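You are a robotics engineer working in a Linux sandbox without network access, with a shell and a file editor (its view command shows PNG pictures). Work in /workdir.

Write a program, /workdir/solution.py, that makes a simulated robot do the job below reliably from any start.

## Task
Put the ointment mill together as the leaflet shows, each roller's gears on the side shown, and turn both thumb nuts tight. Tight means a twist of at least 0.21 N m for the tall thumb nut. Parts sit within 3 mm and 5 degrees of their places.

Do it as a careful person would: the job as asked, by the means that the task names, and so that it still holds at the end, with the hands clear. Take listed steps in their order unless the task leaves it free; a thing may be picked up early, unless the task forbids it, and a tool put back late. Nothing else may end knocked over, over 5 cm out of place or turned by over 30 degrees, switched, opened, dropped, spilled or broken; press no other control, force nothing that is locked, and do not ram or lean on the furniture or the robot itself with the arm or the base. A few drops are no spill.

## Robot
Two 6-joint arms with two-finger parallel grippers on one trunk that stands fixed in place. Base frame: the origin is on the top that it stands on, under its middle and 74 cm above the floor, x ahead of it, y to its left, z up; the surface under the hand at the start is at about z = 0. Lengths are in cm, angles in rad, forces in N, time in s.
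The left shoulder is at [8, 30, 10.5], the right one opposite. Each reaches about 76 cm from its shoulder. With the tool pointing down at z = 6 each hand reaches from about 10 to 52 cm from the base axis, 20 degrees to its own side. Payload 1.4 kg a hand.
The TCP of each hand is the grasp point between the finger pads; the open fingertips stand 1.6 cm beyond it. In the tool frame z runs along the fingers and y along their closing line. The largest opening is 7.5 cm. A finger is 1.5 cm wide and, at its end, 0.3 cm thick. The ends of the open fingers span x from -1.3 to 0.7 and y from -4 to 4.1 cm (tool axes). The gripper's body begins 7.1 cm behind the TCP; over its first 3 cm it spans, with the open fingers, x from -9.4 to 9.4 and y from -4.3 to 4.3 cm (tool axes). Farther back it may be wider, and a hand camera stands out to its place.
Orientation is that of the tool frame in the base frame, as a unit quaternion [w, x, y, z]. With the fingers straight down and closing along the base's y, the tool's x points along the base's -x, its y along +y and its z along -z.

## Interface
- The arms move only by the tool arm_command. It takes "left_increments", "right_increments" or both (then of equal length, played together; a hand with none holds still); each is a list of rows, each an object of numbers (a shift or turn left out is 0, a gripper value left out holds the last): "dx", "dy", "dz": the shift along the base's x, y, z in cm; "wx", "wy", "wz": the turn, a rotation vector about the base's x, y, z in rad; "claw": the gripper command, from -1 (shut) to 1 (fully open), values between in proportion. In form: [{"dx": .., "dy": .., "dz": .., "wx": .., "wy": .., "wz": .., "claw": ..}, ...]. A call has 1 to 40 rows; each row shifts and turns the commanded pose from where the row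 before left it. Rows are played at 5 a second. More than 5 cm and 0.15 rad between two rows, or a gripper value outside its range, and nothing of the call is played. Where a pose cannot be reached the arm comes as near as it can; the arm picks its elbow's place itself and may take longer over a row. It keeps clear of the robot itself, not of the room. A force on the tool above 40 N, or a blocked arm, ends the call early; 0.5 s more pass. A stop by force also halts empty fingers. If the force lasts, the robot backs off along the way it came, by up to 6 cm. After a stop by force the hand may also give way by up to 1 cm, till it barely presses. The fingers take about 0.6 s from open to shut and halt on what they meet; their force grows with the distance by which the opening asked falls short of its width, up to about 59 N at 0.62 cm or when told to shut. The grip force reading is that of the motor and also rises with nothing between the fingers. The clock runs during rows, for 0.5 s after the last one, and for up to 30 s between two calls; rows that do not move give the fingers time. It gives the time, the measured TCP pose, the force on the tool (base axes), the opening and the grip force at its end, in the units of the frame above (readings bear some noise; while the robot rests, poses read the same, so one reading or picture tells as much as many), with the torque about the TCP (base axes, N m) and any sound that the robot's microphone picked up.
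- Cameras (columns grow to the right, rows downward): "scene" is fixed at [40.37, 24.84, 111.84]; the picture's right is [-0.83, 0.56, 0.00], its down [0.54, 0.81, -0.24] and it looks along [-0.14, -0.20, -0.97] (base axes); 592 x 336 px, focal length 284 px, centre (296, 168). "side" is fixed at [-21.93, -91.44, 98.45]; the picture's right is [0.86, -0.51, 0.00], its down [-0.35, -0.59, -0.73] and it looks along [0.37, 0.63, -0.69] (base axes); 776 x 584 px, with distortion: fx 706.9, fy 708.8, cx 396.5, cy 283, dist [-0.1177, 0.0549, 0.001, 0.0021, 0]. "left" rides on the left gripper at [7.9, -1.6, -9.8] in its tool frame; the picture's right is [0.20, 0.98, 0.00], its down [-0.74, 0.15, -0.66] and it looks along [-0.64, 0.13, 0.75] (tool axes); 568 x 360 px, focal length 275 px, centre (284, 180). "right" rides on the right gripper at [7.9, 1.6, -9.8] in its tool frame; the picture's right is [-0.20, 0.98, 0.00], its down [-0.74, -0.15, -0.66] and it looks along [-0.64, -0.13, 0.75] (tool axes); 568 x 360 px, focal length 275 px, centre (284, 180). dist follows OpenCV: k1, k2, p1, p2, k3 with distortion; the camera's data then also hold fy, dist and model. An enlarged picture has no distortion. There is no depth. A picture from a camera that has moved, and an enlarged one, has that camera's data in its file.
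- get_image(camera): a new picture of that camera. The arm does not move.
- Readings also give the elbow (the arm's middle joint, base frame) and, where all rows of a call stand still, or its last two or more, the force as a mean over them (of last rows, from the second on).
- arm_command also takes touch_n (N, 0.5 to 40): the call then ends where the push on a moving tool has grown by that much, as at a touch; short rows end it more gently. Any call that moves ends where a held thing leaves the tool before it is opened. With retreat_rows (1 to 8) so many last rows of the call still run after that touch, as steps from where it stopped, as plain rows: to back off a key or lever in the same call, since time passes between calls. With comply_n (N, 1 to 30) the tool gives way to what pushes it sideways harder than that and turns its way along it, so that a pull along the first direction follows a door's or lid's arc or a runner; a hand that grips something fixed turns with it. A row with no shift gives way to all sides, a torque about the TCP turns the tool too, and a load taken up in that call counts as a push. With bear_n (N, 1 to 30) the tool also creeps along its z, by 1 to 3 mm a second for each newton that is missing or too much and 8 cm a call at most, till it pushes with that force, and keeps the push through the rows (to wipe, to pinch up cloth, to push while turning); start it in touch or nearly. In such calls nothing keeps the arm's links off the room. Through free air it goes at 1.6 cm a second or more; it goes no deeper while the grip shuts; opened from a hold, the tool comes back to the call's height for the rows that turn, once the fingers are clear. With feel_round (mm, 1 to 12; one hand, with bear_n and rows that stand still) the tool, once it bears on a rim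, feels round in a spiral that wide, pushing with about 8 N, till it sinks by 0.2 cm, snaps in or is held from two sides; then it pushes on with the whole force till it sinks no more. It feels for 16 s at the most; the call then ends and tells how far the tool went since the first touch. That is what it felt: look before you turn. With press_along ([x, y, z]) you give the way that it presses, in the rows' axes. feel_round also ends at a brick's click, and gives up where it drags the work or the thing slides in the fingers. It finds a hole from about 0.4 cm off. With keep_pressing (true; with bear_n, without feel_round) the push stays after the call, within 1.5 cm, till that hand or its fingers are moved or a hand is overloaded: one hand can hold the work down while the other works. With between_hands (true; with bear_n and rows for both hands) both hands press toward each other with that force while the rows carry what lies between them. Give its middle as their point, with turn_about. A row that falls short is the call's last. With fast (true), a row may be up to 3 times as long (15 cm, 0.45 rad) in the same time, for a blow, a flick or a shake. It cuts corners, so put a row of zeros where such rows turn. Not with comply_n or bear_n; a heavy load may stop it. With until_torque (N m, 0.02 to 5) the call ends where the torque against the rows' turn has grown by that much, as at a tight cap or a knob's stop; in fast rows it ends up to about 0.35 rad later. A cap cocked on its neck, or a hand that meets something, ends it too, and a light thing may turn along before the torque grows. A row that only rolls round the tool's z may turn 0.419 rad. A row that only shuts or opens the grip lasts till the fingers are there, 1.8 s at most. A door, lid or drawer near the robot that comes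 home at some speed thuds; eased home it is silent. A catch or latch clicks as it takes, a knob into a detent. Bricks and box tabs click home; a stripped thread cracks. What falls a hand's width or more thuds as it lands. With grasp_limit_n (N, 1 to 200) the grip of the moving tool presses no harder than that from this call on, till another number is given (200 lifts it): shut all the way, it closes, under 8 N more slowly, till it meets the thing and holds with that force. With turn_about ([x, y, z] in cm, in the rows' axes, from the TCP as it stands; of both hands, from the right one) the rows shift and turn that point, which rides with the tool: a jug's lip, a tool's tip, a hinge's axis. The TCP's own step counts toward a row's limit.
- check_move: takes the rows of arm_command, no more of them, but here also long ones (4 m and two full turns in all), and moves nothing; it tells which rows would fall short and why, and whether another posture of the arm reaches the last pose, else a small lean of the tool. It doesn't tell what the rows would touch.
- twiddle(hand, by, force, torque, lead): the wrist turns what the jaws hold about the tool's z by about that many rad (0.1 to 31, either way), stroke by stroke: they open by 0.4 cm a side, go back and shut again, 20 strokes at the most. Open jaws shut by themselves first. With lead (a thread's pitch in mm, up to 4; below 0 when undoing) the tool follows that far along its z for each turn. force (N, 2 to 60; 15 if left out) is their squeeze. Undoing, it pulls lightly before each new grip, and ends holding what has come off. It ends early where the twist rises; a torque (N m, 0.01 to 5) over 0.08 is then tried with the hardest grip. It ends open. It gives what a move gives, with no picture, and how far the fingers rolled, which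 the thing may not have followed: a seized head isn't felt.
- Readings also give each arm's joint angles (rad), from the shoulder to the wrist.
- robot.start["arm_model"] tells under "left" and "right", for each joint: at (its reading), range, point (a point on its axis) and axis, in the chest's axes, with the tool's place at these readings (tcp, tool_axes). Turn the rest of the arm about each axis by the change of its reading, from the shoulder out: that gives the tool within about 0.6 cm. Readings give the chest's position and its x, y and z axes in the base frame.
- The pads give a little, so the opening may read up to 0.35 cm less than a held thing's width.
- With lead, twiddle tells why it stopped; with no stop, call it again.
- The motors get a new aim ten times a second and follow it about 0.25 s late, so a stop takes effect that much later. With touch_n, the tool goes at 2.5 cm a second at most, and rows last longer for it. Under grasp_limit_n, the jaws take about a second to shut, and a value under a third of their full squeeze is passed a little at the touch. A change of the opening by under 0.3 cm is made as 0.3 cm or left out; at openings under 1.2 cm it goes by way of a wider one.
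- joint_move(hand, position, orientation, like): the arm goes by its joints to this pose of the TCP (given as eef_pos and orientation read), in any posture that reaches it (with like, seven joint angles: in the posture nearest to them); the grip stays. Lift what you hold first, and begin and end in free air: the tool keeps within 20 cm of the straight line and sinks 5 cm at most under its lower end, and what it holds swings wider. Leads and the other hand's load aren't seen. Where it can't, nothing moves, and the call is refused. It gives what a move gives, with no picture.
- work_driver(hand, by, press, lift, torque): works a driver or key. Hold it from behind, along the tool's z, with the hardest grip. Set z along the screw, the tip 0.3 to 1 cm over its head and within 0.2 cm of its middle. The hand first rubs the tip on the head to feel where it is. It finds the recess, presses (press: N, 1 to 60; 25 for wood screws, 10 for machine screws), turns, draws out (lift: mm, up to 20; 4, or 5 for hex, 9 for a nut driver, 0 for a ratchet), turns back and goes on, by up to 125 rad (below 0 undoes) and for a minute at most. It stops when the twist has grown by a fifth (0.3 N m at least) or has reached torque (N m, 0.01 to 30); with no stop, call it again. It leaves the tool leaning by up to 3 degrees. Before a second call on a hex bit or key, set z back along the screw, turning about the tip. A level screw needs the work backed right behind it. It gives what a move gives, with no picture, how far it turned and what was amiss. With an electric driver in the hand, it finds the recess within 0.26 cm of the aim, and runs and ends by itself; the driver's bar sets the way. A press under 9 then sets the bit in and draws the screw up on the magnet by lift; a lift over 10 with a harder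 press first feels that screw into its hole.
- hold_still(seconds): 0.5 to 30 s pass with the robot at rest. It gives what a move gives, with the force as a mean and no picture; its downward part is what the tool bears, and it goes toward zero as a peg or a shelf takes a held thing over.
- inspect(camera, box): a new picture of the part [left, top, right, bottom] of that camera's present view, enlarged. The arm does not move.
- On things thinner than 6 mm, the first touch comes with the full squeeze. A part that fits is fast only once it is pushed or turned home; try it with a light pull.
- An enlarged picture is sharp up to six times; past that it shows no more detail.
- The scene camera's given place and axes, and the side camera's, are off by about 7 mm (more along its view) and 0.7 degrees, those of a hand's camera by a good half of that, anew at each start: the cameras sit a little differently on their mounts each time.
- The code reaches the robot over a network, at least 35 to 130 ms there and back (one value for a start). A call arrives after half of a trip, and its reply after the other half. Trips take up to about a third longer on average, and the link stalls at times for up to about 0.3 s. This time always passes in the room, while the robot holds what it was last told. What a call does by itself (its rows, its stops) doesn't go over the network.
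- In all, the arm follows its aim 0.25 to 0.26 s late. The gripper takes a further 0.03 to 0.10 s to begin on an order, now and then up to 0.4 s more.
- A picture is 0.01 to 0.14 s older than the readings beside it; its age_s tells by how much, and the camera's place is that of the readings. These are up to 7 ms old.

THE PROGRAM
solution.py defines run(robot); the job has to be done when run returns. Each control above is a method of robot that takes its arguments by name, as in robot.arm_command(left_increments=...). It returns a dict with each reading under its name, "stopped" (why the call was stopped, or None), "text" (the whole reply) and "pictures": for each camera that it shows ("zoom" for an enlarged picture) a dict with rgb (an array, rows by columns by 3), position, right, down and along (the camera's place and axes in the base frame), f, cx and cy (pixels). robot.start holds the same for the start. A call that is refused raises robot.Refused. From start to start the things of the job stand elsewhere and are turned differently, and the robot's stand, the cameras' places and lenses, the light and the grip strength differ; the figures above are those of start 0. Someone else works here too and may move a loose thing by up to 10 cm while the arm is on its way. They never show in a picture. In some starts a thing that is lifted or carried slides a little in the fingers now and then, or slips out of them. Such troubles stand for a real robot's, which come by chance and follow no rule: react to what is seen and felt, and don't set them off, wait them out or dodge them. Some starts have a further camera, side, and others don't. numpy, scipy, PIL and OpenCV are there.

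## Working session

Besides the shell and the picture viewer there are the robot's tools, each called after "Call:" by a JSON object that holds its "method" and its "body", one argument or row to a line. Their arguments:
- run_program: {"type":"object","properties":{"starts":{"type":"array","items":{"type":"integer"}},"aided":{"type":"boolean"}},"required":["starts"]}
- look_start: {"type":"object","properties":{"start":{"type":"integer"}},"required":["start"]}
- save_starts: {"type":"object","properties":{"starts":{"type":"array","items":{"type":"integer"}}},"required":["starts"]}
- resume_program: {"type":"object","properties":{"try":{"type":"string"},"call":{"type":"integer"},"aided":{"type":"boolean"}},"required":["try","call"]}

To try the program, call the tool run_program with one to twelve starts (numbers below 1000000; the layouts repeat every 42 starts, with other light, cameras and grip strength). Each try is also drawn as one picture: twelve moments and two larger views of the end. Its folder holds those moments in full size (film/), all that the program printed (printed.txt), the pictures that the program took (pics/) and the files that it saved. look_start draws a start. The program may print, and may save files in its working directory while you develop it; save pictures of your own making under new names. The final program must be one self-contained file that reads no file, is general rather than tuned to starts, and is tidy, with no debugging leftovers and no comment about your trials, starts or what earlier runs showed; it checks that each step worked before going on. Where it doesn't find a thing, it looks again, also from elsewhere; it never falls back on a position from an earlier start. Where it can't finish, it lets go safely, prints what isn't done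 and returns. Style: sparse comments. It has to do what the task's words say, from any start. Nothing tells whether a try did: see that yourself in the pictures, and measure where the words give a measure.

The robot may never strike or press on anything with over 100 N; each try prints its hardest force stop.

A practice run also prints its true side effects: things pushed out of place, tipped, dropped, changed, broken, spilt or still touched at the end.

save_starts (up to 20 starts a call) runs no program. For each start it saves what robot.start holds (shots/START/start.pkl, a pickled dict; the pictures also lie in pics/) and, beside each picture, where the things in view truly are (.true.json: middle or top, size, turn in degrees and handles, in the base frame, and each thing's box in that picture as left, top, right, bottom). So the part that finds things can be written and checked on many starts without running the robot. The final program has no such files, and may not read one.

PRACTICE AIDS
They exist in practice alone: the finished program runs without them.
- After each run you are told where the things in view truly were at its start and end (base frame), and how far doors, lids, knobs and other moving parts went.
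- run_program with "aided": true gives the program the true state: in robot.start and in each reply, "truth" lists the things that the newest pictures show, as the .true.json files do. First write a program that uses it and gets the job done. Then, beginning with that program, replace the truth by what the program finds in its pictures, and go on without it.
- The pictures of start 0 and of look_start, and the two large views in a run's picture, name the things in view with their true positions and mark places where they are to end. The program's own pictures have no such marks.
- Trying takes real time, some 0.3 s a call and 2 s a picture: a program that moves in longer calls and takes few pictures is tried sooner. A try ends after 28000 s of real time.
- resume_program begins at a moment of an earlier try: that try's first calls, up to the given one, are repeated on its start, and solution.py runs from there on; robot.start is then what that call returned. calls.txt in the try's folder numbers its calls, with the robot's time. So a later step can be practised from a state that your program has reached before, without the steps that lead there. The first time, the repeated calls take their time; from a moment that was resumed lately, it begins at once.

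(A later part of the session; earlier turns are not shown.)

```bash
cd /workdir && cat src/f_bench.py
```

```text
# ---------------------------------------------------------------- the bench: what is where, and ways round it

FIXTURES = Model([drum((0, 0), 6.5, 2, 0, 8), box((-12, 3.5), (-3.5, 3.5), (0, 60))]
                 + [solid for s in BOTH for solid in (box((2, 10), (19.5 * s, 40.5 * s), (0, 1)), drum((6, 30 * s), 5.5, 2, 0, 13))])
WALL_X = 69.5
WORK_AREA = Model([box((7, 66), (-68, 68), (0, 1))])
LEVERS = np.array([40, 40, 35, 25, 20, 15])


class Thing:
    def __init__(self, kind, T):
        self.kind, self.model, self.T = kind, kind.model, T
        self.fitted = False


class Bench:
    def __init__(self, robot):
        self.robot = robot
        self.arms = [Arm(robot, "left", 1), Arm(robot, "right", -1)]
        self.things, self.known, self.frame, self.plan = [], [], None, None
        self.scene_shift = np.eye(4)
        self.table_colours = {}

    def standing(self, *ignored):
        held = [arm.load for arm in self.arms]
        return [thing for thing in self.things if thing not in held and thing not in ignored]

    def clearance(self, arm, q, opening=None, ignored=None, coarse=False):
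        """The least room round the arm, for each row of joint angles. The coarse check also takes in the load."""
        hand = arm.hand[0] if opening is None else hand_model(arm.side, round(opening, 1))[0]
        points = hand.skin[::3 if coarse else 1]
        spare = np.minimum(0.07 * norm(points[:, ::2] - (0, 1.6), axis=1), 0.7)
        if coarse and arm.load:
            load = apply(arm.hold, arm.load.model.skin[::2])
            points, spare = np.vstack([points, load]), np.r_[spare, np.zeros(len(load))]
        frames = arm.links(q)
        P = np.concatenate([apply(frames[3], points)] + [apply(T, link.skin[::12]) for link, T in zip(LINKS[1:], frames[1:])], 1)
        spare = np.r_[spare, np.zeros(P.shape[1] - len(spare))]
        room = np.minimum(P[..., 2], WALL_X - P[..., 0])
        upper = LINKS[0].distance(apply(inv(frames[0]), P[:, :len(points)]).reshape(-1, 3), 0).reshape(len(P), -1)
        room[:, :len(points)] = np.minimum(room[:, :len(points)], upper)
        P, room = P.reshape(-1, 3), room.ravel()
        other = self.arms[arm is self.arms[0]]
        obstacles = [(t.model, t.T, 0) for t in self.standing(ignored)] + [(FIXTURES, np.eye(4), 0)]
        for model, T, berth in obstacles + [(*part, 4) for part in other.body(other.q if coarse else other.stance())]:
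            corners = apply(T, model.corners)
            near = np.flatnonzero(P[:, 2] < corners[:, 2].max() + 3 + berth)
            near = near[((P[near] > corners.min(0) - 3 - berth) & (P[near] < corners.max(0) + 3 + berth)).all(1)]
            if len(near):
                room[near] = np.minimum(room[near], model.distance(apply(inv(T), P[near]), 3 + berth) - berth)
        return np.minimum((room.reshape(len(q), -1) - spare).min(1), 2.3)

    def route(self, arm, goal):
        """Rows of joint angles that lead to the goal, clear of everything and well over the table."""
        ends = np.array([arm.q, goal])
        at_ends, tips = self.clearance(arm, ends, coarse=True), arm.fk(ends)[:, :3, 3]
        low = apply(arm.hold, arm.load.model.corners) if arm.load else np.array([(0, y, 1.6) for y in (-4, 4)])
        floors = apply(arm.fk(ends), low)[..., 2].min(1)

        def free(q):
            T = arm.fk(q)
            away = norm(T[:, None, :3, 3] - tips, axis=2)
            fine = (arm.reserve(q) > min(0, arm.reserve(ends).min()) - 0.01) & (T[:, 2, 3] < 48)
            fine &= apply(T, low)[..., 2].min(1) > np.minimum((floors - 0.3 + 0.5 * away).min(1), 8)
            if fine.any():
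                fine[fine] = self.clearance(arm, q[fine], coarse=True) > np.minimum((at_ends - 0.25 + 0.2 * away[fine]).min(1), 2)
            return fine

        def rows(corners):
            marks, stops = np.r_[0, np.cumsum(norm(np.diff(corners, axis=0) * LEVERS, axis=1))], [0.0]
            while stops[-1] < marks[-1] or len(stops) < 2:
                stops.append(stops[-1] + min(3.2, 0.9 + 0.35 * min(stops[-1], marks[-1] - stops[-1])))
            return np.array([np.interp(stops[1:], marks, angles) for angles in corners.T]).T

        @functools.lru_cache(None)
        def passable(a, b):
            return free(rows(nodes[[a, b]])).all()

        if free(rows(ends)).all():
            return rows(ends)
        nodes = ends[0] + rng.uniform(-0.25, 1.25, (900, 1)).clip(0, 1) * (goal - ends[0])
        nodes += rng.uniform(0.1, 1.3, (900, 1)) * rng.normal((0, -0.25, -0.3, 0, 0, 0), (0.2, 0.35, 0.35, 0.3, 0.25, 0.4), (900, 6))
        nodes[:80] = arm.reach(shift(*rng.normal(6 * EZ, 2.5, (80, 3)).T) @ arm.fk(np.tile(ends, (40, 1))))
        nodes = np.vstack([ends, nodes[free(nodes)]])
        costs = norm((nodes[:, None] - nodes) * LEVERS, axis=2) ** 1.15 + 2
        for _ in range(250):
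            onward, chain = dijkstra(costs, indices=1, return_predecessors=True)[1], [0]
            while chain[-1] != 1:
                chain.append(onward[chain[-1]])
            blocked = next((pair for pair in zip(chain, chain[1:]) if not passable(*pair)), None)
            if not blocked:
                short = [0]
                while short[-1] != 1:
                    short.append(next(node for node in chain[::-1] if passable(short[-1], node)))
                return rows(nodes[short])
            costs[blocked[::-1]] = 1e6
            costs[list(blocked)] += 2
        raise Trouble(f"the {arm.name} arm finds no free way")

    def travel(self, arm, goal):
        other = self.arms[arm is self.arms[0]]
        self.stand(other)
        arm.follow(self.route(arm, goal))

    def stand(self, arm, stance=0):
        goal = arm.stance(stance)
        if abs(goal - arm.q).max() > 0.1:
            arm.correction = np.eye(4)
            arm.follow(self.route(arm, goal))
            arm.jump(goal)

    # ------------------------------------------------------------ looking from above

    def photograph(self, plan):
        """Adds to the plan what the scene camera now sees of the table and the plan still lacks."""
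        picture = self.robot.start["pictures"]["scene"]
        whole = View(picture["rgb"], self.scene_shift @ camera_pose(picture), picture["f"], (picture["cx"], picture["cy"]))
        plan = plan or Plan(whole.eye)
        wanted = ~plan.seen & ~plan.shade([(FIXTURES, np.eye(4))] + [part for arm in self.arms for part in arm.body(arm.q)], 9)
        ground = plan.ground(np.argwhere(wanted[::8, ::8])[:, ::-1] * 8.0)
        uv = whole.project(ground[(ground[:, 0] > 5) & (ground[:, 0] < 73) & (abs(ground[:, 1]) < 75)])
        uv = uv[((uv > 1) & (uv < whole.size - 1)).all(1)]
        tile = whole.size / max(1.0, plan.f / whole.f)
        for centre in np.unique(uv // (tile - 2), axis=0) * (tile - 2) + tile / 2 - 1:
            corner = np.clip(centre - tile / 2, 0, whole.size - tile - 0.01)
            zoom = self.robot.inspect(camera="scene", box=np.r_[corner, corner + tile].clip(0).tolist())["pictures"]["zoom"]
            plan.paste(View(zoom["rgb"], whole.camera, zoom["f"], (zoom["cx"], zoom["cy"])), wanted)
        middle = np.s_[100:500:4, 250:950:4]
        plan.table_colour = np.median(plan.rgb[middle][plan.seen[middle]], axis=0)
        return plan

    def identify(self, plan):
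        """Finds all that stands on the table, and gives the kinds that are missing."""
        self.things = list(self.known)
        missing = [FRAME, LEAFLET, RACK, *LOOSE]
        for thing in self.things:
            missing.remove(thing.kind)
        for kind in list(missing):
            covers = [(t.model, t.T, 0) for t in self.things]
            T = self.in_rack(plan, kind) if kind in ROLLERS else None
            if T is None:
                T = plan.find(FULL_RACK if kind is RACK else kind, plan.shade(covers, 3), covers, kind.rests)
            if T is not None:
                self.things.append(Thing(kind, T))
                missing.remove(kind)
        self.frame = next((t for t in self.things if t.kind is FRAME), None)
        strange = ~grown(plan.colours["bare"] | plan.shade([(t.model, t.T) for t in self.things], 8) | ~plan.seen | ~plan.table, 8)
        for contour in cv2.findContours(np.uint8(strange), cv2.RETR_EXTERNAL, cv2.CHAIN_APPROX_SIMPLE)[0]:
            centre, size, angle = cv2.minAreaRect(np.float32(plan.ground(contour[:, 0])[:, :2]))
            x, y = np.array(size) / 2 + 1
            if max(x, y) < 12:
                lump = Model([box((-x, x), (-y, y), (0, min(14, 2.5 * min(x, y))))])
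                self.things.append(Thing(Kind("other thing", lump, None), shift(*centre) @ rz(np.radians(angle))))
        return missing

    def in_rack(self, plan, kind):
        places = [t.T @ cradle @ rz(way) for t in self.things if t.kind is RACK for cradle in CRADLES for way in HALVES]
        shares = [max(plan.painted(kind, T @ shift(x)) for x in (-0.6, -0.3, 0, 0.3, 0.6)) for T in places]
        return places[np.argmax(shares)] if places and max(shares) > 0.62 else None

    def survey(self, thorough):
        """Looks the table over, moving the arms to uncover what they hide."""
        plan, stances = None, (0, 0)
        for _ in range(4):
            for arm, stance in zip(self.arms, stances):
                self.stand(arm, stance)
            self.plan = plan = self.photograph(plan)
            missing = self.identify(plan)
            hidden = plan.silhouette(WORK_AREA, np.eye(4)) & ~plan.seen & ~plan.shade([(FIXTURES, np.eye(4))], 9)
            shades = [[hidden & plan.shade(arm.body(arm.stance(i)), 9) for i in range(len(STANCES))] for arm in self.arms]
            before, stances = stances, tuple(np.sum(shades, axis=(2, 3)).argmin(1))
            gain = (hidden & ~shades[0][stances[0]] & ~shades[1][stances[1]]).sum() * Plan.CELL ** 2
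            if stances == before or gain < (1 if missing else 15) or not (missing or thorough):
                return

    # ------------------------------------------------------------ looking from the hands

    def look(self, arm):
        arm.rest()
        picture = self.robot.get_image(camera=arm.name)["pictures"][arm.name]
        view = View(picture["rgb"], arm.tool @ arm.mount, picture["f"], (picture["cx"], picture["cy"]))
        ground = view.ground(np.stack(np.meshgrid(*(np.arange(8.0, n, 16) for n in view.size)), -1).reshape(-1, 2))
        ground = ground[self.plan.shows(ground) & self.plan.at(self.plan.colours["bare"], self.plan.project(ground))]
        ground = ground[view.shows(ground, self.covers(arm))]
        if len(ground) > 15:
            self.table_colours[arm] = np.median(view.at(view.rgb, view.project(ground)), axis=0)
        view.table_colour = self.table_colours.get(arm, self.plan.table_colour)
        return view

    def covers(self, arm, *ignored):
        near = [t for t in self.standing(*ignored) if norm(t.T[:2, 3] - arm.tool[:2, 3]) < 30 and t.kind.colour]
        load = [(arm.load.model, arm.tool @ arm.hold, 0.15)] if arm.load and arm.load not in ignored else []
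        return [(arm.hand[1], arm.tool, 0.2)] + load + [(t.model, t.T, 0.0) for t in near]

    def viewpoints(self, arm, target, near, far):
        """Joint angles at which the hand's camera has the target clear of the fingers."""
        def some(lo, hi):
            return rng.uniform(lo, hi, 3000)

        camera = (shift(*target) @ rz(some(-PI, PI)) @ rx(PI + some(0, 0.8)) @ shift(z=-some(near, far))
                  @ rz(some(-PI, PI)) @ ry(some(-0.2, 0.2)) @ rx(-0.27))
        q = arm.ik(camera @ inv(arm.mount))
        q = q[(arm.reserve(q) > 0.08) & (abs(q[:, 4]) < 0.9) & (q[:, 3] > -0.3)][:120]
        return q[self.clearance(arm, q, coarse=True) > 2] if len(q) else q

    def calibrate(self):
        """Finds the joints' offsets, the cameras' seats and the frame's place from views of the frame."""
        start, middle = self.frame.T, shift(*FRAME.model.middle)
        mounts, sights, tips = [arm.mount for arm in self.arms], [], []
        spread = np.r_[1.5, 1.5, 0.015, 2 * ([0.02] * 3 + [0.05] * 3 + [0.3] * 3 + [0.006] * 3)]

        def misfit(x):
            self.frame.T = start @ shift(x[0], x[1]) @ rz(x[2])
            for arm, mount, own in zip(self.arms, mounts, x[3:].reshape(2, 12)):
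                arm.offset, arm.mount = own[:6], mount @ nudge(own[6:])
            gaps = [gap(self.frame.T @ middle, arm.fk(read + arm.offset) @ arm.mount @ seen @ middle) for arm, read, seen in sights]
            gaps += [gap(np.eye(4), arm.mount @ seen) * ([3] * 3 + [0.2] * 3) for arm, seen in tips]
            return np.r_[x / spread / 3, (np.array(gaps) / ([0.25] * 3 + [0.012] * 3)).ravel()]

        def solve():
            misfit(least_squares(misfit, np.zeros(27), x_scale=spread, loss="soft_l1").x)

        for arm in self.arms:
            self.stand(self.arms[arm is self.arms[0]])
            places = self.viewpoints(arm, apply(start, (0, 0, 5)), 20, 36)
            lowest = apply(arm.fk(places), arm.hand[0].corners)[..., 2].min(1)
            visited, brightest = [], 0
            for _ in range(11):
                novelty = norm((places[:, None] - visited) * (2, 2, 2, 1.5, 1.5, 0.6), axis=2).min(1) if visited else lowest
                best = np.argmax(novelty * (lowest > (18 if len(visited) > 1 else 20)))
                self.travel(arm, places[best])
                lowest[best] = 0
                view, covers = self.look(arm), self.covers(arm, self.frame)
                loose = 1.0 if len(visited) < 2 else 0.3
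                guess = view.search(FRAME.model, self.frame.T @ rz(np.linspace(-0.12, 0.12, 5) * loose), 6 * loose, covers)[0]
                T, share, _ = view.fit(FRAME.model, guess, [2] * 3 + [0.08] * 3, covers, reaches=(14, 12, 10, 7, 5, 4, 3, 3))
                if share > 0.48:
                    visited.append(arm.q)
                    sights.append((arm, arm.read, inv(view.camera) @ T))
                    solve()
                brightest = np.maximum(brightest, view.rgb)
                if len(visited) == 6:
                    break
            if len(visited) < 4:
                raise Trouble(f"the {arm.name} hand's camera does not make out the frame")
            view, ends = View(brightest, arm.mount, view.f, view.centre), Model(fingers(arm.opening, 2), step=0.08)
            T, share, _ = view.fit(ends, np.eye(4), [0.5] * 3 + [0.004] * 3, start=view.search(ends, [np.eye(4)], 0.8)[0])
            if share > 0.25:
                tips.append((arm, inv(arm.mount) @ T))
                solve()
        self.scene_shift = shift(*self.frame.T[:2, 3] - start[:2, 3])
        for thing in self.standing(self.frame):
            thing.T = self.scene_shift @ thing.T
        self.known = [thing for thing in self.things if thing.kind in (FRAME, LEAFLET, RACK)]

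    def locate(self, arm, thing, reach=3.0):
        """Measures where a thing stands, near where it was last seen. Tells whether it faces the way that was thought."""
        view, covers, model = self.look(arm), self.covers(arm, thing), thing.model
        middle, spread = apply(thing.T, model.middle), (reach, reach, 0.4, 0.012, 0.012, 0.2)

        def seek(T):
            guesses = np.array(view.search(model, about(middle, rz(np.linspace(-0.06, 0.06, 7) * reach)) @ T, reach, covers)[:3])
            there = apply(guesses, model.middle)
            guesses = shift(*(view.ground(view.project(there), middle[2]) - there).T) @ guesses
            return view.best_fit(model, T, spread, covers, [T, *guesses], shift(*middle))

        found = as_thought = seek(thing.T)
        if thing.kind is BAR and reach > 1 and view.hole(found.T @ rz(PI), covers) > view.hole(found.T, covers):
            found = found._replace(T=found.T @ rz(PI))
        if thing.kind in (CHUTE, *ROLLERS) and reach > 1:
            found = max(found, seek(thing.T @ rz(PI)), key=lambda match: (match.share - 0.4) * (match.count + 4) + (match is found))
        if found.share < (0.4 if thing.kind.colour == "pale" or view.painted(thing.kind, found.T, covers) > 0.25 else 0.6):
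            raise Trouble(f"the {thing.kind.name} is not where it was seen")
        thing.T = found.T
        return found is as_thought

    def inspect_load(self, arm, view):
        """Measures how the load sits in the fingers, and tells whether it was made out."""
        model, covers, prior = arm.load.model, self.covers(arm, arm.load), arm.tool @ arm.hold
        if not arm.holds(arm.load.kind):
            raise Trouble(f"the {arm.load.kind.name} slipped from the fingers")
        pads = arm.tool @ shift(z=1)
        steady = view.fit(model, prior, (0.06, 0.04, 0.06, 0.01, 0.03, 0.01), covers, prior, pads, (5, 4, 3, 3))
        slip = 1.0 if steady.share > 0.5 else 2.2
        guesses = view.search(model, pads @ ry(np.arange(-0.2 * slip, 0.21 * slip, 0.1)) @ inv(pads) @ prior, slip, covers)
        slid = view.best_fit(model, prior, (0.5 * slip, 0.1, 0.5 * slip, 0.03, 0.12 * slip, 0.03), covers, [prior, *guesses[:3]], pads)
        found = slid if slid.share > max(steady.share + 0.07, 0.45) and slid.count > 30 else steady
        if found.share > 0.4:
            arm.hold = inv(arm.tool) @ found.T
        return found.share > 0.4 or found.count < 40

    def anchor(self, arm, view):
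        """Corrects the arm's place by where its camera sees the frame."""
        found = view.best_fit(FRAME.model, self.frame.T, [0.4] * 3 + [0.012] * 3, self.covers(arm, self.frame), [self.frame.T])
        if found.share > 0.45:
            correction = self.frame.T @ inv(found.T)
            arm.correction, view.camera = correction @ arm.correction, correction @ view.camera
```

```bash
cd /workdir && cat src/g_job.py; cat mk.sh sm lg; cat dev/harness.py dev/x2.py
```

```text
# ---------------------------------------------------------------- the job

class Seat:
    """A part's place on the frame. It is brought to `approach` and lined up by its key points over the gate: the
    height at which it meets the frame, and the one under which it has surely gone in."""

    def __init__(self, kind, T, approach, gate, keys, tolerance, slide=0.0):
        self.kind, self.T, self.approach, self.gate = kind, T, np.array(approach), gate
        self.keys, self.tolerance, self.slide = np.array(keys), np.array(tolerance), slide


SEATS = [Seat(PAN, shift(2.45, 0, FLOOR), (-0.8, 0, 12.4), (8.5, 8.0), [(-6, 0, 0), (6, 0, 0)], (0.25, 0.17), slide=0.8),
         *(Seat(kind, shift(x, 0, AXLE) @ rz(-PI / 2), (0, 0, 8.3), (3.5, 2.6), [(-6.2, 0, 0), (6.2, 0, 0)], (0.15, 0.15))
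           for kind, x in zip(ROLLERS, SLOTS)),
         *(Seat(BAR, shift(SLOTS[1], STUD_Y * s, WALL_TOP - 2.4), (0, 0, 6), (2.8, 2.0), [(2.1, 0, 2.4), (-1, 0, 2.4)], (0.12, 0.12))
           for s in BOTH),
         Seat(HOPPER, shift(STUD_X, 0, 10.7), (0, 0, 4.5), (1.6, 1.1), [(0, STUD_Y * s, 2) for s in BOTH], (0.12, 0.12)),
         *(Seat(NUT, shift(STUD_X, STUD_Y * s, 13.7), (0, 0, 3), (0.6, 0.3), [(0, 0, 0)], (0.1, 0.1)) for s in BOTH),
         Seat(CHUTE, shift(-6.95, 0, FLOOR), (-1, 0, 4), (1.5, 0.9), [(-0.4, 6.4 * s, 0) for s in BOTH], (0.13, 0.13))]
LIFT = np.array([0, 0, 4.5])
THREAD, PITCH = 0.6, 0.1


def withdrawn(tool, distance=5.0):
    """The tool drawn back and up, in the plane of the fingers."""
    way = unit((tool[..., 2, :3] - EZ) * (1, 0, 1))
    return tool @ shift(*np.moveaxis(way * distance, -1, 0))


class Job(Bench):
    def __init__(self, robot):
        super().__init__(robot)
        self.tried = {}

    # ------------------------------------------------------------ choosing hands and grips

    def strain(self, arm, tools, straight, reserve):
        """How awkward these tool poses are, with a straight lift from them; endless where out of reach."""
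        q = arm.ik(np.array([tools, shift(z=straight) @ tools]))
        left = arm.reserve(q).min(0)
        across = np.maximum(-arm.side * q[0, ..., 0] - 0.9, 0)
        cost = 0.15 / (0.1 + abs(left)) + 0.3 * q[0, ..., 4] ** 2 + 2 * (1 + tools[..., 2, 2]) + across * (arm.side * tools[..., 1, 3] < 0)
        return np.where(left > reserve, cost, np.inf)

    def grips(self, arm, thing, T, straight=1.0, reserve=0.03, cants=(0,)):
        """For each grip of the thing at T: its least cost over the thing's symmetries and the fingers' cants,
        and the poses of the thing and of the tool that have it."""
        kind = thing.kind
        poses, cants = np.tile(T @ kind.turns, (len(cants), 1, 1)), np.repeat(cants, len(kind.turns))[:, None]
        tools = poses[:, None] @ kind.grips @ about((0, 0, 1), rx(cants))
        costs = self.strain(arm, tools, straight, reserve) + 6 * abs(cants) + 0.1 * norm(kind.grips[:, :2, 3], axis=1)
        costs[apply(tools @ inv(kind.grips), kind.model.corners)[..., 2].min(-1) < -0.9] = np.inf
        for i, column in enumerate(costs.T):
            for fit in np.array_split(np.argsort(column)[:np.isfinite(column).sum()], [1, 6]):
                if len(fit) and np.argmin(column) in fit:
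                    way = [tools[fit, i], withdrawn(tools[fit, i], 2), withdrawn(tools[fit, i]), shift(*LIFT / 2) @ tools[fit, i]]
                    q = arm.reach(np.array(way))
                    room = self.clearance(arm, q.reshape(-1, 6), kind.width + kind.slack, thing).reshape(4, -1).min(0)
                    column[fit] += np.where((room > 0) & (arm.reserve(q).min(0) > -0.01), 0.3 / (0.3 + abs(room)) - 1, np.inf)
        best = costs.argmin(0)
        return costs.min(0) + 1, poses[best], tools[best, range(len(best))]

    def spots(self, thing):
        """Poses on bare table at which the thing could be set down."""
        P = np.c_[rng.uniform((11, -55), (55, 55), (2500, 2)), np.zeros(2500)]
        size = norm((thing.model.hi - thing.model.lo)[:2]) / 2
        edge = cv2.distanceTransform(np.uint8(self.plan.table & self.plan.seen), cv2.DIST_L2, 3) * Plan.CELL
        P = P[self.plan.at(edge, self.plan.project(P)) > size]
        for model, T in [(t.model, t.T) for t in self.standing(thing)] + [(FIXTURES, np.eye(4))]:
            P = P[model.distance(apply(inv(T), P + 0.5 * EZ), 20) > size + 2.5]
        return shift(*P[:500].T) @ rz(rng.uniform(-PI, PI, len(P[:500])))

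    def next_move(self, thing, seat):
        """The arm, its grip and the place to bring the thing to: its seat, or a spot to take it up from anew."""
        def both(*where, **options):
            return map(np.array, zip(*(self.grips(arm, thing, *where, **options) for arm in self.arms)))

        take, sources, tools = both(thing.T, cants=(0,) if thing.kind in (*ROLLERS, NUT) else (0, 0.2, -0.2, 0.38, -0.38))
        give, goals, _ = both(self.frame.T @ seat.T, seat.gate[0] + 0.8, 0.05)
        tried = self.tried.setdefault(seat, np.zeros(take.shape))
        take += 0.5 * tried + 0.3 * tried.sum(1, keepdims=True)
        costs, final = take + give, np.isfinite(take + give).any()
        if not final and np.isfinite(take).any():
            spots = self.spots(thing)
            there = np.stack([self.strain(arm, spots[:, None] @ thing.kind.grips, 1, 0.14) for arm in self.arms], 1)
            far = 0.01 * (norm(spots[:, :2, 3] - thing.T[:2, 3], axis=1) + 2 * norm(spots[:, :2, 3] - self.frame.T[:2, 3], axis=1))
            for n, s in enumerate(np.argsort((take + there).min((1, 2)) + (there + give).min((1, 2)).clip(0, 50) + far)[:30]):
                here, poses, _ = both(spots[s], 1, 0.12)
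                via = take + here + min((here + give).min(), 50) + far[s]
                if via.min() < costs.min():
                    costs, goals = via, poses
                if costs.min() < 50 and n > 2:
                    break
        if not np.isfinite(costs).any():
            raise Trouble(f"no hand can bring the {thing.kind.name} from where it lies")
        best = np.unravel_index(costs.argmin(), costs.shape)
        thing.T = sources[best]
        tried[best] += 1
        return self.arms[best[0]], inv(thing.T) @ tools[best], goals[best], final

    # ------------------------------------------------------------ taking and setting down

    def widest(self, arm, thing, grip):
        """How far the fingers have room to open round the thing."""
        q = arm.reach(np.array([withdrawn(thing.T @ grip, distance) for distance in (0, 2, 5)]))
        openings = np.linspace(min(thing.kind.width + 3.6, FULL_OPENING), thing.kind.width + thing.kind.slack, 3)
        return next((opening for opening in openings if self.clearance(arm, q, opening, thing).min() > 0.2), openings[-1])

    def pick(self, arm, thing, grip):
        kind = thing.kind
        self.travel(arm, arm.reach(withdrawn(thing.T @ grip)))
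        arm.claw(self.widest(arm, thing, grip))
        if not self.locate(arm, thing):
            return False
        arm.line(withdrawn(thing.T @ grip, 3))
        self.locate(arm, thing, 1)
        arm.line(withdrawn(thing.T @ grip, 0.15))
        self.locate(arm, thing, 0.6)
        arm.trim(thing.T @ grip, [(0, 0, TIP)], (0.18, 0.18, 0.13))
        arm.claw(0)
        if not arm.holds(kind):
            arm.claw(kind.width + kind.slack)
            arm.line(withdrawn(arm.tool))
            raise Trouble(f"the fingers missed the {kind.name}")
        square = min(kind.grips, key=lambda option: norm(option - grip))
        self.known = [other for other in self.known if other is not thing]
        arm.load, arm.hold = thing, inv(square @ nudge(gap(thing.T @ square, arm.tool) * (1, 0, 1, 0, 1, 0)))
        arm.line(shift(*LIFT) @ arm.tool)
        if not self.inspect_load(arm, self.look(arm)):
            raise Trouble(f"the {kind.name} sits wrongly in the fingers")
        return True

    def let_go(self, arm):
        thing = arm.load
        thing.T, arm.load = arm.tool @ arm.hold, None
        arm.claw(thing.kind.width + thing.kind.slack)
        arm.line(withdrawn(arm.tool))

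    def put_down(self, arm, T):
        thing = arm.load
        self.travel(arm, arm.reach(shift(*LIFT) @ T @ inv(arm.hold)))
        self.inspect_load(arm, self.look(arm))
        arm.line(shift(z=-0.3) @ T @ inv(arm.hold), 0.6)
        self.let_go(arm)
        thing.T = T
        self.locate(arm, thing, 1.5)

    # ------------------------------------------------------------ fitting

    def sight(self, arm):
        view = self.look(arm)
        self.anchor(arm, view)
        self.inspect_load(arm, view)

    def line_up(self, arm, seat, T):
        """Brings the load over the pose T, so that the shoulder alone lowers it there and a little farther."""
        for _ in range(4):
            goal, keys = T @ inv(arm.hold), apply(arm.hold, seat.keys)
            hover = arm.fk(arm.reach(shift(z=-0.3) @ goal) - arm.lowering(0.9))
            if norm(apply(arm.tool, keys) - apply(hover, keys), axis=1).max() > 0.9:
                arm.line(shift(z=0.2) @ hover)
            elif not arm.trim(hover, keys, (0.4, 0.4, 0.3)) + arm.trim(goal, keys, (*seat.tolerance, 0.2), coast=True):
                return
            self.sight(arm)

    def height(self, arm, seat, T):
        return (apply(arm.tool @ arm.hold, seat.keys) - apply(T, seat.keys))[:, 2].max()

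    def work_down(self, arm, seat, T, level):
        """Jiggles the load toward T while it sinks, and tells whether it got under the level."""
        drift = np.zeros(6)
        for size in (0.7, 1.1, 1.1, 1.1, 1.1):
            if self.height(arm, seat, T) < level:
                break
            before = arm.tool[2, 3]
            step = arm.steer(shift(z=self.height(arm, seat, T)) @ T @ inv(arm.hold), apply(arm.hold, seat.keys))
            drift += 0.7 * step * (size > 1)
            arm.jiggle(step + drift, 0.65, size)
            self.sight(arm)
            if size > 1 and arm.tool[2, 3] > before - 0.1:
                break
        return self.height(arm, seat, T) < level

    def enter(self, arm, seat, T):
        """Gets the load through the gate, trying anew a little to the side where it stays caught."""
        top, through = seat.gate
        for attempt in range(8):
            aside = shift(*0.9 * np.sqrt(attempt) * seat.tolerance * (np.cos(2.4 * attempt), np.sin(2.4 * attempt))) @ T
            self.line_up(arm, seat, shift(z=top) @ aside)
            arm.dip(self.height(arm, seat, T) - top + 0.7)
            self.sight(arm)
            if self.work_down(arm, seat, aside, through):
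                return
            arm.dip(self.height(arm, seat, T) - top - 0.7)
            self.sight(arm)
        raise Trouble(f"the {seat.kind.name} does not go in")

    def fit_in(self, arm, seat, T):
        thing, short = arm.load, shift(-seat.slide) @ T
        self.travel(arm, arm.reach(shift(*seat.approach) @ T @ inv(arm.hold)))
        self.sight(arm)
        self.enter(arm, seat, short)
        arm.line(short @ inv(arm.hold), 0.5)
        self.sight(arm)
        self.work_down(arm, seat, short, 0.3)
        if seat.slide:
            arm.line(shift(0.7, 0, 0.1) @ T @ inv(arm.hold), 0.3)
        self.let_go(arm)
        self.check(arm, thing, seat, T)

    def measure(self, arm, thing, T, spread):
        view = self.look(arm)
        self.anchor(arm, view)
        return view.best_fit(thing.model, T, spread, self.covers(arm, thing), [T, thing.T])

    def check(self, arm, thing, seat, T):
        found = self.measure(arm, thing, T, [0.3] * 3 + [0.05] * 3)
        off = apply(found.T, seat.keys) - apply(T, seat.keys)
        if found.share < 0.3:
            raise Trouble(f"the {thing.kind.name} is not in its place")
        thing.fitted = off[:, 2].max() < 0.38 and abs(off.mean(0)).max() < (0.3 if seat.slide else 0.6)
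        thing.T = T if thing.fitted else found.T
        self.known.append(thing)

    def bring(self, seat):
        for _ in range(5):
            loose = [t for t in self.things if t.kind is seat.kind and not t.fitted]
            if not loose:
                raise Trouble(f"no {seat.kind.name} is to be seen")
            thing = max(loose, key=lambda t: t in self.known)
            arm, grip, T, final = self.next_move(thing, seat)
            if not self.pick(arm, thing, grip):
                continue
            if final:
                self.fit_in(arm, seat, T)
            else:
                self.put_down(arm, T)
            if thing.fitted:
                return thing
        raise Trouble(f"the {seat.kind.name} does not stay in its place")

    # ------------------------------------------------------------ screwing

    def stroke(self, arm, nut, grip):
        """The longest run of poses of the nut, turning clockwise, that the arm can follow with this grip."""
        poses = nut.T @ rz(-ALL_ROUND)
        q = arm.ik(np.array([poses, shift(z=1) @ poses]) @ grip)
        fine = (arm.reserve(q).min(0) > 0.03) & (self.clearance(arm, q[1], NUT.width + NUT.slack, nut) > 0.2)
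        runs = [list(run) for good, run in itertools.groupby(np.tile(range(len(fine)), 2), fine.__getitem__) if good]
        return poses[max(runs, key=len, default=[])]

    def tighten(self, nut):
        arm, grip = self.arms[int(nut.T[1, 3] < 0)], NUT.grips[PITCHES.index(-30)]
        top, turns = nut.T[2, 3], self.stroke(arm, nut, grip)
        self.travel(arm, arm.reach(withdrawn(turns[-1] @ grip, 4)))
        arm.claw(NUT.width + NUT.slack)
        self.anchor(arm, self.look(arm))
        arm.line(shift(z=1) @ turns[-1] @ grip)
        force = 10
        for n in range(26):
            arm.follow(arm.reach(np.array([*shift(z=1) @ turns[::-1], turns[0]]) @ grip))
            found = self.measure(arm, nut, nut.T, (0.05, 0.05, 0.2, 0.01, 0.01, 0.01))
            nut.T = shift(z=np.clip(found.T[2, 3], top - THREAD, top) - nut.T[2, 3]) @ nut.T
            turns[:, 2, 3] = nut.T[2, 3]
            arm.trim(turns[0] @ grip, [(0, 0, TIP)], (0.2, 0.2, 0.15))
            arm.claw(0, force)
            path = arm.reach(about(nut.T[:3, 3], rz(-ALL_ROUND[1:len(turns) if force < 11 else 5])) @ arm.tool)
            arm.follow(path)
            M0 = arm.moment; arm.rest()
            log('STROKE', n, len(path), force, 'z', found.T[2, 3].round(2), 'lag', np.round((arm.q - path[-1]) * 1e3), 'M', M0, arm.moment[2], 'F', arm.force, _S['reply'][arm.name + '_gripper_force'], _true(self, NUT, nut.T)[:36])
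            arm.claw(NUT.width + NUT.slack)
            if force > 24:
                break
            if arm.moment[2] > 0.2 or force > 10 or n > 20:
                force += 4
        arm.line(withdrawn(arm.tool))

    # ------------------------------------------------------------ the whole

    def free_hand(self, arm):
        """Sets down whatever the hand holds and draws it back."""
        if arm.load and arm.holds(arm.load.kind):
            raise RuntimeError
        arm.load = None
        if arm.tool[2, 3] < 22:
            arm.claw(max(arm.opening, 2))
            arm.line(withdrawn(arm.tool, 3))

    def persist(self, step, *arguments):
        """Does a step, and after any trouble clears the hands, looks the table over and tries again."""
        for attempt in itertools.count():
            try:
                if attempt:
                    for arm in self.arms:
                        self.free_hand(arm)
                    self.survey(thorough=attempt > 1)
                return step(*arguments)
            except (Trouble, self.robot.Refused):
                if attempt == 6:
                    raise
#!/bin/bash
cd /workdir; cat src/*.py dev/harness.py dev/$1.py > solution.py; python3 -m py_compile solution.py
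#!/bin/bash
# summary of a run
for d in /workdir/runs/$(printf %03d $1)_start${2:-*}; do echo "== ${d##*/}"; grep -E "${P:-TROUBLE|STOPPED|EXC|PRINT|KEY|CHECK .*False}" $d/log.txt | cut -c1-${W:-130} | head -${N:-12}; done
#!/bin/bash
# lg RUN START [from-regex] [grep -v regex]
sed -n "/${3:-CHECKPOINT 0}/,\$p" /workdir/runs/$(printf %03d $1)_start$2*/log.txt | grep -Ev "${4:-ZZZ}" | sed 's/ frame \[[^]]*\] -90//; s/ myaw / y/' | cut -c1-${W:-140}
# ================================================================ dev harness
import pickle as _pk, time as _tm, os as _os, glob as _gl, json as _js, traceback as _tb
np.set_printoptions(precision=2,suppress=True,linewidth=200)
_L=open('log.txt','w'); _S=dict(clock=0,calls=0,n=0,truth={},wr=[],bench=None)
CFG=globals().get('CFG',{})
def log(*a): _L.write(f"{_S['clock']:.0f}#{_S['calls']} "+' '.join(' '.join(map(str,a)).split()).replace('[ ','[')+'\n'); _L.flush()
_print=print
def print(*a): log('PRINT',*a); _print(*a)
class _Proxy:
    def __init__(s,r): s._r=r; s.start=r.start; s.Refused=r.Refused
    def __getattr__(s,k):
        f=getattr(s._r,k)
        def g(**kw):
            r=f(**kw); _S['calls']+=1; _S['clock']=r.get('clock',_S['clock']); _S['reply']=r
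            if r.get('truth'): _S['truth']=r['truth']
            if r.get('stopped'): log('STOPPED',r['stopped'])
            for key in r:
                if key not in('stopped','text','taken','truth','pictures','clock') and not key.startswith(('left_','right_','chest')) and 'joints allow' not in key and 'times;' not in key: log('KEY',key,r[key])
            return r
        return g
def _wrap(cls,name):
    def deco(f):
        old=getattr(cls,name,None)
        if old: setattr(cls,name,lambda s,*a,**k:f(old,s,*a,**k))
    return deco
def _name(model): return next((k.name for k in (FRAME,RACK,LEAFLET,*LOOSE) if k.model is model),'?')
def _dots(im,view,model,T,covers,k=1,good=(0,255,0)):
    P,uv,n=view.edges(model,T,covers)
    if len(P)<1: return 0
    o,w=view.steps(uv,n,3); ok=((abs(o)<1.2)&(w>.3)).any(1)
    for q,g in zip(uv,ok): cv2.circle(im,tuple(int(v) for v in (q*k-.5)*16),12,good if g else (0,0,255),-1,cv2.LINE_AA,4)
    return len(P)
def _fit(old,s,model,prior,spread,covers=(),*a,**k):
    _S['depth']=_S.get('depth',0)+1
    try: T,share,_=found=old(s,model,prior,spread,covers,*a,**k)
    finally: _S['depth']-=1
    if type(s) is View and not _S['depth']:
        if not hasattr(s,'im'): _S['n']+=1; s.no=_S['n']; s.fits=[]; s.im=((cv2.resize(s.rgb[...,::-1],None,fx=1.5,fy=1.5,interpolation=cv2.INTER_CUBIC)/255)**.7*255).astype(np.uint8)
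        n=_dots(s.im,s,model,T,covers,1.5,(0,255,0) if model is FRAME.model else (255,255,0)); cv2.imwrite(f'v{s.no:03d}.jpg',s.im[::-1,::-1])
        m=shift(*apply(prior,model.middle)); d=gap(m,T@inv(prior)@m); kind=next((k for k in LOOSE if k.model is model),None)
        log(f'  fit v{s.no} {_name(model)} q{share*100:.0f} n{n}',f'p{s.painted(kind,T,covers)*100:.0f}' if kind else '',d[:3],np.round(d[3:]*1e3).astype(int))
        if hasattr(s,'info'):
            C=inv(s.camera); s.fits.append(dict(name=_name(model),prior=C@prior,T=C@T,share=share,covers=[(_name(m),C@X,g) for m,X,g in covers]))
            _pk.dump(dict(s.info,fits=s.fits,png=cv2.imencode('.png',s.rgb)[1],camera=s.camera,colour=s.table_colour),open(f'v{s.no:03d}.pkl','wb'))
    return found
_wrap(View,'fit')(_fit); _wrap(View,'best_fit')(_fit)
@_wrap(Bench,'look')
def _f(old,s,arm,*a,**k):
    v=old(s,arm,*a,**k); v.info=dict(side=arm.side,opening=arm.opening,mount=arm.mount,read=arm.read,truth=_S['truth'],frame=s.frame.T,load=arm.load and arm.load.kind.name); return v
@_wrap(Arm,'trim')
def _f(old,s,goal,points,*a,**k):
    e=lambda:(apply(s.tool,points)-apply(goal,points)).mean(0); e0=e(); n=old(s,goal,points,*a,**k); log('  trim',k,e0,'->',e(),n); return n
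@_wrap(Arm,'follow')
def _f(old,s,path,*a,**k):
    old(s,path,*a,**k); log('  follow',s.name[0],len(path),s.tool[:3,3].round(1),'err',(s.tool-s.fk(path[-1]))[:3,3],np.round((s.q-path[-1])*1e3).astype(int),'w',s.opening)
@_wrap(Arm,'play')
def _f(old,s,aims,*a,**k):
    import sys; b=s.read; a0=s.aim; who=sys._getframe(2).f_code.co_name; loc=sys._getframe(2).f_locals
    try: return old(s,aims,*a,**k)
    finally: _S['wr'].append(dict(t=_S['clock'],arm=s.name,who=who,before=b,aim0=a0,aims=np.array(aims)[-12:],after=s.read,sag=s.sag(s.q),F=s.force,M=s.moment,load=s.load and s.load.kind.name,w=s.load and s.load.kind.weight,hold=s.hold,step=loc.get('step')))
def _yaw(T): return np.degrees(np.arctan2(T[1,0],T[0,0]))
def _cmp(b):
    out=[]
    for t in b.things:
        key={'red roller':'red g','yellow roller':'yellow','green roller':'green'}.get(t.kind.name,t.kind.name)
        tr=[u for u in b.robot.start.get('truth',[]) if key in u['name']]; c=apply(t.T,t.model.middle)
        if tr: u=min(tr,key=lambda u:norm(c-u['centre'])); out.append(f"{key}{(c-u['centre'])[:2].round(1)}{(_yaw(t.T)-u['yaw']+45)%90-45:.0f}")
        else: out.append(f'{key}@{c[:2].round(1)}{_yaw(t.T):.0f}')
    return ' '.join(out)
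@_wrap(Bench,'identify')
def _f(old,s,plan,*a,**k):
    t0=_tm.process_time(); r=old(s,plan,*a,**k); im=plan.rgb[...,::-1].copy(); _S['n']+=1
    _pk.dump((plan.eye,cv2.imencode('.png',plan.rgb)[1],np.packbits(plan.seen),plan.table_colour),open(f"plan{_S['n']:03d}.pkl",'wb'))
    for t in s.things: _dots(im,plan,t.model,t.T,())
    cv2.imwrite(f"v{_S['n']:03d}.jpg",im); log('identify v%d'%_S['n'],f'{_tm.process_time()-t0:.0f}s missing',[k.name for k in r],_cmp(s)); return r
@_wrap(Bench,'route')
def _f(old,s,*a,**k):
    t0=_tm.process_time()
    try: return old(s,*a,**k)
    finally:
        if _tm.process_time()-t0>1: log('  route time',round(_tm.process_time()-t0,1))
@_wrap(Bench,'calibrate')
def _f(old,s):
    m=[a.mount for a in s.arms]; old(s)
    for a,x in zip(s.arms,m): log('calib',np.round(a.offset*1e3),gap(x,a.mount)*[1,1,1,1e3,1e3,1e3])
    log(_cmp(s))
def _key(kind): return {'red roller':'red g','yellow roller':'yellow','green roller':'green'}.get(kind.name,kind.name)
def _true(b,kind,T):
    """truth of the thing (relative to the frame) and the error of T against it"""
    tr=[u for u in _S['truth'] if _key(kind) in u['name']]; fr=[u for u in [*_S['truth'],*b.robot.start.get('truth',[])] if 'frame' in u['name']]
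    if not tr or not fr: return ''
    c=apply(T,kind.model.middle)-b.frame.T[:3,3]; o=np.array(fr[0]['centre'])*(1,1,0); u=min(tr,key=lambda u:norm(c+o-u['centre']))
    return f"TRUE {(u['centre']-o).round(1)} yaw {u['yaw']:.0f} tilt {u.get('tilt')} mine-true {(c+o-u['centre']).round(1)} myaw {_yaw(T):.0f} frame {fr[0]['centre'][:2]} {fr[0]['yaw']:.0f}"
@_wrap(Job,'next_move')
def _f(old,s,thing,*a,**k):
    r=old(s,thing,*a,**k); log('MOVE',thing.kind.name,r[0].name,'grip',r[1][:3,3].round(1),r[1][:3,2],'from',thing.T[:3,3].round(1),'to',r[2][:3,3].round(1),r[3]); return r
@_wrap(Job,'grips')
def _f(old,s,arm,thing,*a,**k):
    r=old(s,arm,thing,*a,**k)
    if len(a)<3 or a[2]<.1: log('  grips',arm.name,np.flatnonzero(np.isfinite(r[0]))[:12])
    return r
@_wrap(Bench,'inspect_load')
def _f(old,s,arm,*a,**k):
    r=old(s,arm,*a,**k); log('  load',(inv(s.frame.T)@arm.tool@arm.hold)[:3,3],_true(s,arm.load.kind,arm.tool@arm.hold),'F',arm.force.round(0)); return r
@_wrap(Job,'check')
def _f(old,s,arm,thing,*a,**k):
    try: return old(s,arm,thing,*a,**k)
    finally: log('CHECK',thing.kind.name,thing.fitted,round(_S['found'].share,2),(inv(s.frame.T)@_S['found'].T)[:3,3],_true(s,thing.kind,_S['found'].T))
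@_wrap(Arm,'claw')
def _f(old,s,*a,**k):
    T=s.tool; old(s,*a,**k); log('  claw',a,s.opening,(s.tool-T)[:3,3])
@_wrap(Arm,'dip')
def _f(old,s,d,*a,**k):
    T=s.tool; old(s,d,*a,**k); log('  dip',round(d,2),(s.tool-T)[:3,3])
@_wrap(Arm,'jiggle')
def _f(old,s,m,*a,**k):
    T=s.tool; old(s,m,*a,**k); log('  jiggle',np.round(a,2),(s.tool-T)[:3,3],np.round(m*1e3).astype(int))
@_wrap(Job,'measure')
def _f(old,s,*a,**k): _S['found']=old(s,*a,**k); return _S['found']
Trouble.__init__=lambda s,m:(Exception.__init__(s,m),log('TROUBLE',m))[0]
class _P(_pk.Pickler):
    def persistent_id(s,o):
        for k,v in _NAMED.items():
            if o is v: return k
        if isinstance(o,type) and globals().get(o.__name__) is o: return 'cls:'+o.__name__
class _U(_pk.Unpickler):
    def persistent_load(s,k): return globals()[k[4:]] if k.startswith('cls:') else _NAMED[k]
_NAMED={k:v for k,v in globals().items() if isinstance(v,Kind)}
_NAMED.update({k+'.m':v.model for k,v in list(_NAMED.items())})
def checkpoint(b,tag):
    keep={k:vars(b.plan).pop(k) for k in('colours','image','table') if k in vars(b.plan)}
    _P(open(f"ck_{_S['clock']}.pkl",'wb')).dump((b,b.robot.start,_S['calls'],_S['n'],_S['reply'].get('left_eef_pos'),_S['reply'].get('right_eef_pos'))); vars(b.plan).update(keep)
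    log('CHECKPOINT',tag,f'cpu {_tm.process_time():.0f}')
_run=globals().get('run')
def run(robot):
    r=_NAMED['robot']=_Proxy(robot); b=None
    if robot.start.get('clock',1)>0:
        c=robot.start['clock']
        for f in sorted(_gl.glob('/workdir/runs/*/ck_*.pkl'),key=lambda f:abs(float(f.split('ck_')[1][:-4])-c)):
            b,r.start,_S['calls'],_S['n'],pl,pr=_U(open(f,'rb')).load()
            if norm(np.r_[pl,pr]-np.r_[robot.start['left_eef_pos'],robot.start['right_eef_pos']])<.5: break
        log('resumed',f,c); _S['clock']=c; _S['reply']=robot.start
    try: main(r,b)
    except BaseException: log('EXC',[f'{f.name}:{f.lineno}' for f in _tb.extract_tb(__import__('sys').exc_info()[2]) if f.name not in('_f','<lambda>')],_tb.format_exc().splitlines()[-1]); _print(_tb.format_exc()[-100:])
    finally:
        _pk.dump(_S['wr'],open('wr.pkl','wb')); log('END cpu',round(_tm.process_time()),'rss',__import__('resource').getrusage(0).ru_maxrss//1000)
def main(robot,b):
    if b is None:
        b=Job(robot); b.done=CFG.get('first',0)
        for arm in b.arms: arm.jump(np.r_[arm.q[0],STANCES[0][1:]])
        b.survey(True); b.calibrate()
    for seat in SEATS[b.done:]:
        b.arms[0].rest(); checkpoint(b,b.done)
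        t=b.persist(b.bring,seat)
        if seat.kind is NUT: b.persist(b.tighten,t)
        b.done+=1
    b.arms[0].rest(); checkpoint(b,b.done)
```

```bash
cd /workdir && ls runs | tail -12; N=14 W=170 ./sm 21
```

```text
019_start8
020_start0
020_start13
020_start28
020_start3
020_start8
021_start1
021_start13
021_start17
021_start2
021_start38
021_start6
== 021_start1
158#62 TROUBLE the drip pan is not where it was seen
751#389 KEY left hand out of reach, approached as far as the arm can row 3 (row 3: the arm would meet the robot's body; short by 0.5 cm and 0.0 rad)
751#389 TROUBLE the left arm stopped: left hand out of reach, approached as far as the arm can
786#407 KEY left hand out of reach, approached as far as the arm can row 4 (row 4: the arm would meet the robot's body; short by 0.7 cm and 0.0 rad)
786#407 TROUBLE the left arm stopped: left hand out of reach, approached as far as the arm can
1243#619 STOPPED stopped in row 21 (left hand): the held thing left the tool; the commanded pose is now the measured one
1243#619 KEY stopped in row 21 (left hand) the held thing left the tool; the commanded pose is now the measured one
1243#619 TROUBLE the left arm stopped: stopped in row 21 (left hand): the held thing left the tool; the commanded pose is now the measured one
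1285#641 STOPPED stopped in row 14 (left hand): the held thing left the tool; the commanded pose is now the measured one
1285#641 KEY stopped in row 14 (left hand) the held thing left the tool; the commanded pose is now the measured one
1285#641 TROUBLE the left arm stopped: stopped in row 14 (left hand): the held thing left the tool; the commanded pose is now the measured one
1328#665 STOPPED stopped in row 7 (left hand): the held thing left the tool; the commanded pose is now the measured one
1328#665 KEY stopped in row 7 (left hand) the held thing left the tool; the commanded pose is now the measured one
1328#665 TROUBLE the left arm stopped: stopped in row 7 (left hand): the held thing left the tool; the commanded pose is now the measured one
== 021_start13
262#116 CHECK drip pan False 0.86 [1.95 0.05 3.06] TRUE [2.4 0.2 3.9] yaw 91 tilt 0 mine-true [-0.4 -0.1 0.1] myaw 0 frame [25.4, 10.0] -90
308#135 TROUBLE the left arm finds no free way
308#135 EXC ['run:1552', 'main:1563', 'persist:1404', 'free_hand:1392'] RuntimeError
== 021_start17
724#350 TROUBLE the yellow roller does not go in
724#350 EXC ['run:1552', 'main:1563', 'persist:1404', 'free_hand:1392'] RuntimeError
== 021_start2
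237#101 CHECK drip pan False 0.76 [2.85 -0.05 2.97] TRUE [2.5 -0.1 3.9] yaw 90 tilt 0 mine-true [0.3 0. -0. ] myaw -1 frame [30.4, 15.0] -90
389#187 TROUBLE no red roller is to be seen
401#197 TROUBLE no red roller is to be seen
401#203 TROUBLE no red roller is to be seen
401#209 TROUBLE no red roller is to be seen
401#215 TROUBLE no red roller is to be seen
401#221 TROUBLE no red roller is to be seen
401#227 TROUBLE no red roller is to be seen
401#227 EXC ['run:1552', 'main:1563', 'persist:1406', 'bring:1338'] <run_path>.Trouble: no red roller is to be seen
== 021_start38
1137#567 STOPPED stopped in row 14 (left hand): the held thing left the tool; the commanded pose is now the measured one
1137#567 KEY stopped in row 14 (left hand) the held thing left the tool; the commanded pose is now the measured one
1137#567 TROUBLE the left arm stopped: stopped in row 14 (left hand): the held thing left the tool; the commanded pose is now the measured one
1700#817 TROUBLE the thumb nut is not where it was seen
1738#840 TROUBLE no thumb nut is to be seen
1784#863 TROUBLE no thumb nut is to be seen
1831#886 TROUBLE no thumb nut is to be seen
1877#909 TROUBLE no thumb nut is to be seen
1924#932 TROUBLE no thumb nut is to be seen
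1971#955 TROUBLE no thumb nut is to be seen
1971#955 EXC ['run:1552', 'main:1563', 'persist:1406', 'bring:1338'] <run_path>.Trouble: no thumb nut is to be seen
== 021_start6
225#79 KEY right hand out of reach, approached as far as the arm can row 22 (row 22: the arm would meet the robot's body; short by 0.7 cm and 0.07 rad)
225#79 TROUBLE the right arm stopped: right hand out of reach, approached as far as the arm can
302#107 KEY right hand out of reach, approached as far as the arm can row 40 (row 40: the arm would meet the robot's body; short by 0.7 cm and 0.035 rad)
302#107 TROUBLE the right arm stopped: right hand out of reach, approached as far as the arm can
389#138 KEY right hand out of reach, approached as far as the arm can row 37 (row 37: the arm would meet the robot's body; short by 0.8 cm and 0.07 rad)
389#138 TROUBLE the right arm stopped: right hand out of reach, approached as far as the arm can
1163#551 STOPPED stopped in row 22 (left hand): the force on the tool passed its limit at 40 N (the readings are from after the stop); the commanded pose is now the measu
1163#551 KEY stops so far 1, the hardest at 40 N
1163#551 KEY stopped in row 22 (left hand) the force on the tool passed its limit at 40 N (the readings are from after the stop); the commanded pose is now the measured o
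1163#551 TROUBLE the left arm stopped: stopped in row 22 (left hand): the force on the tool passed its limit at 40 N (the readings are from after the stop); the commanded
1164#552 KEY stops so far 1, the hardest at 40 N
1166#553 KEY stops so far 1, the hardest at 40 N
1175#554 KEY stops so far 1, the hardest at 40 N
1176#555 KEY stops so far 1, the hardest at 40 N
```

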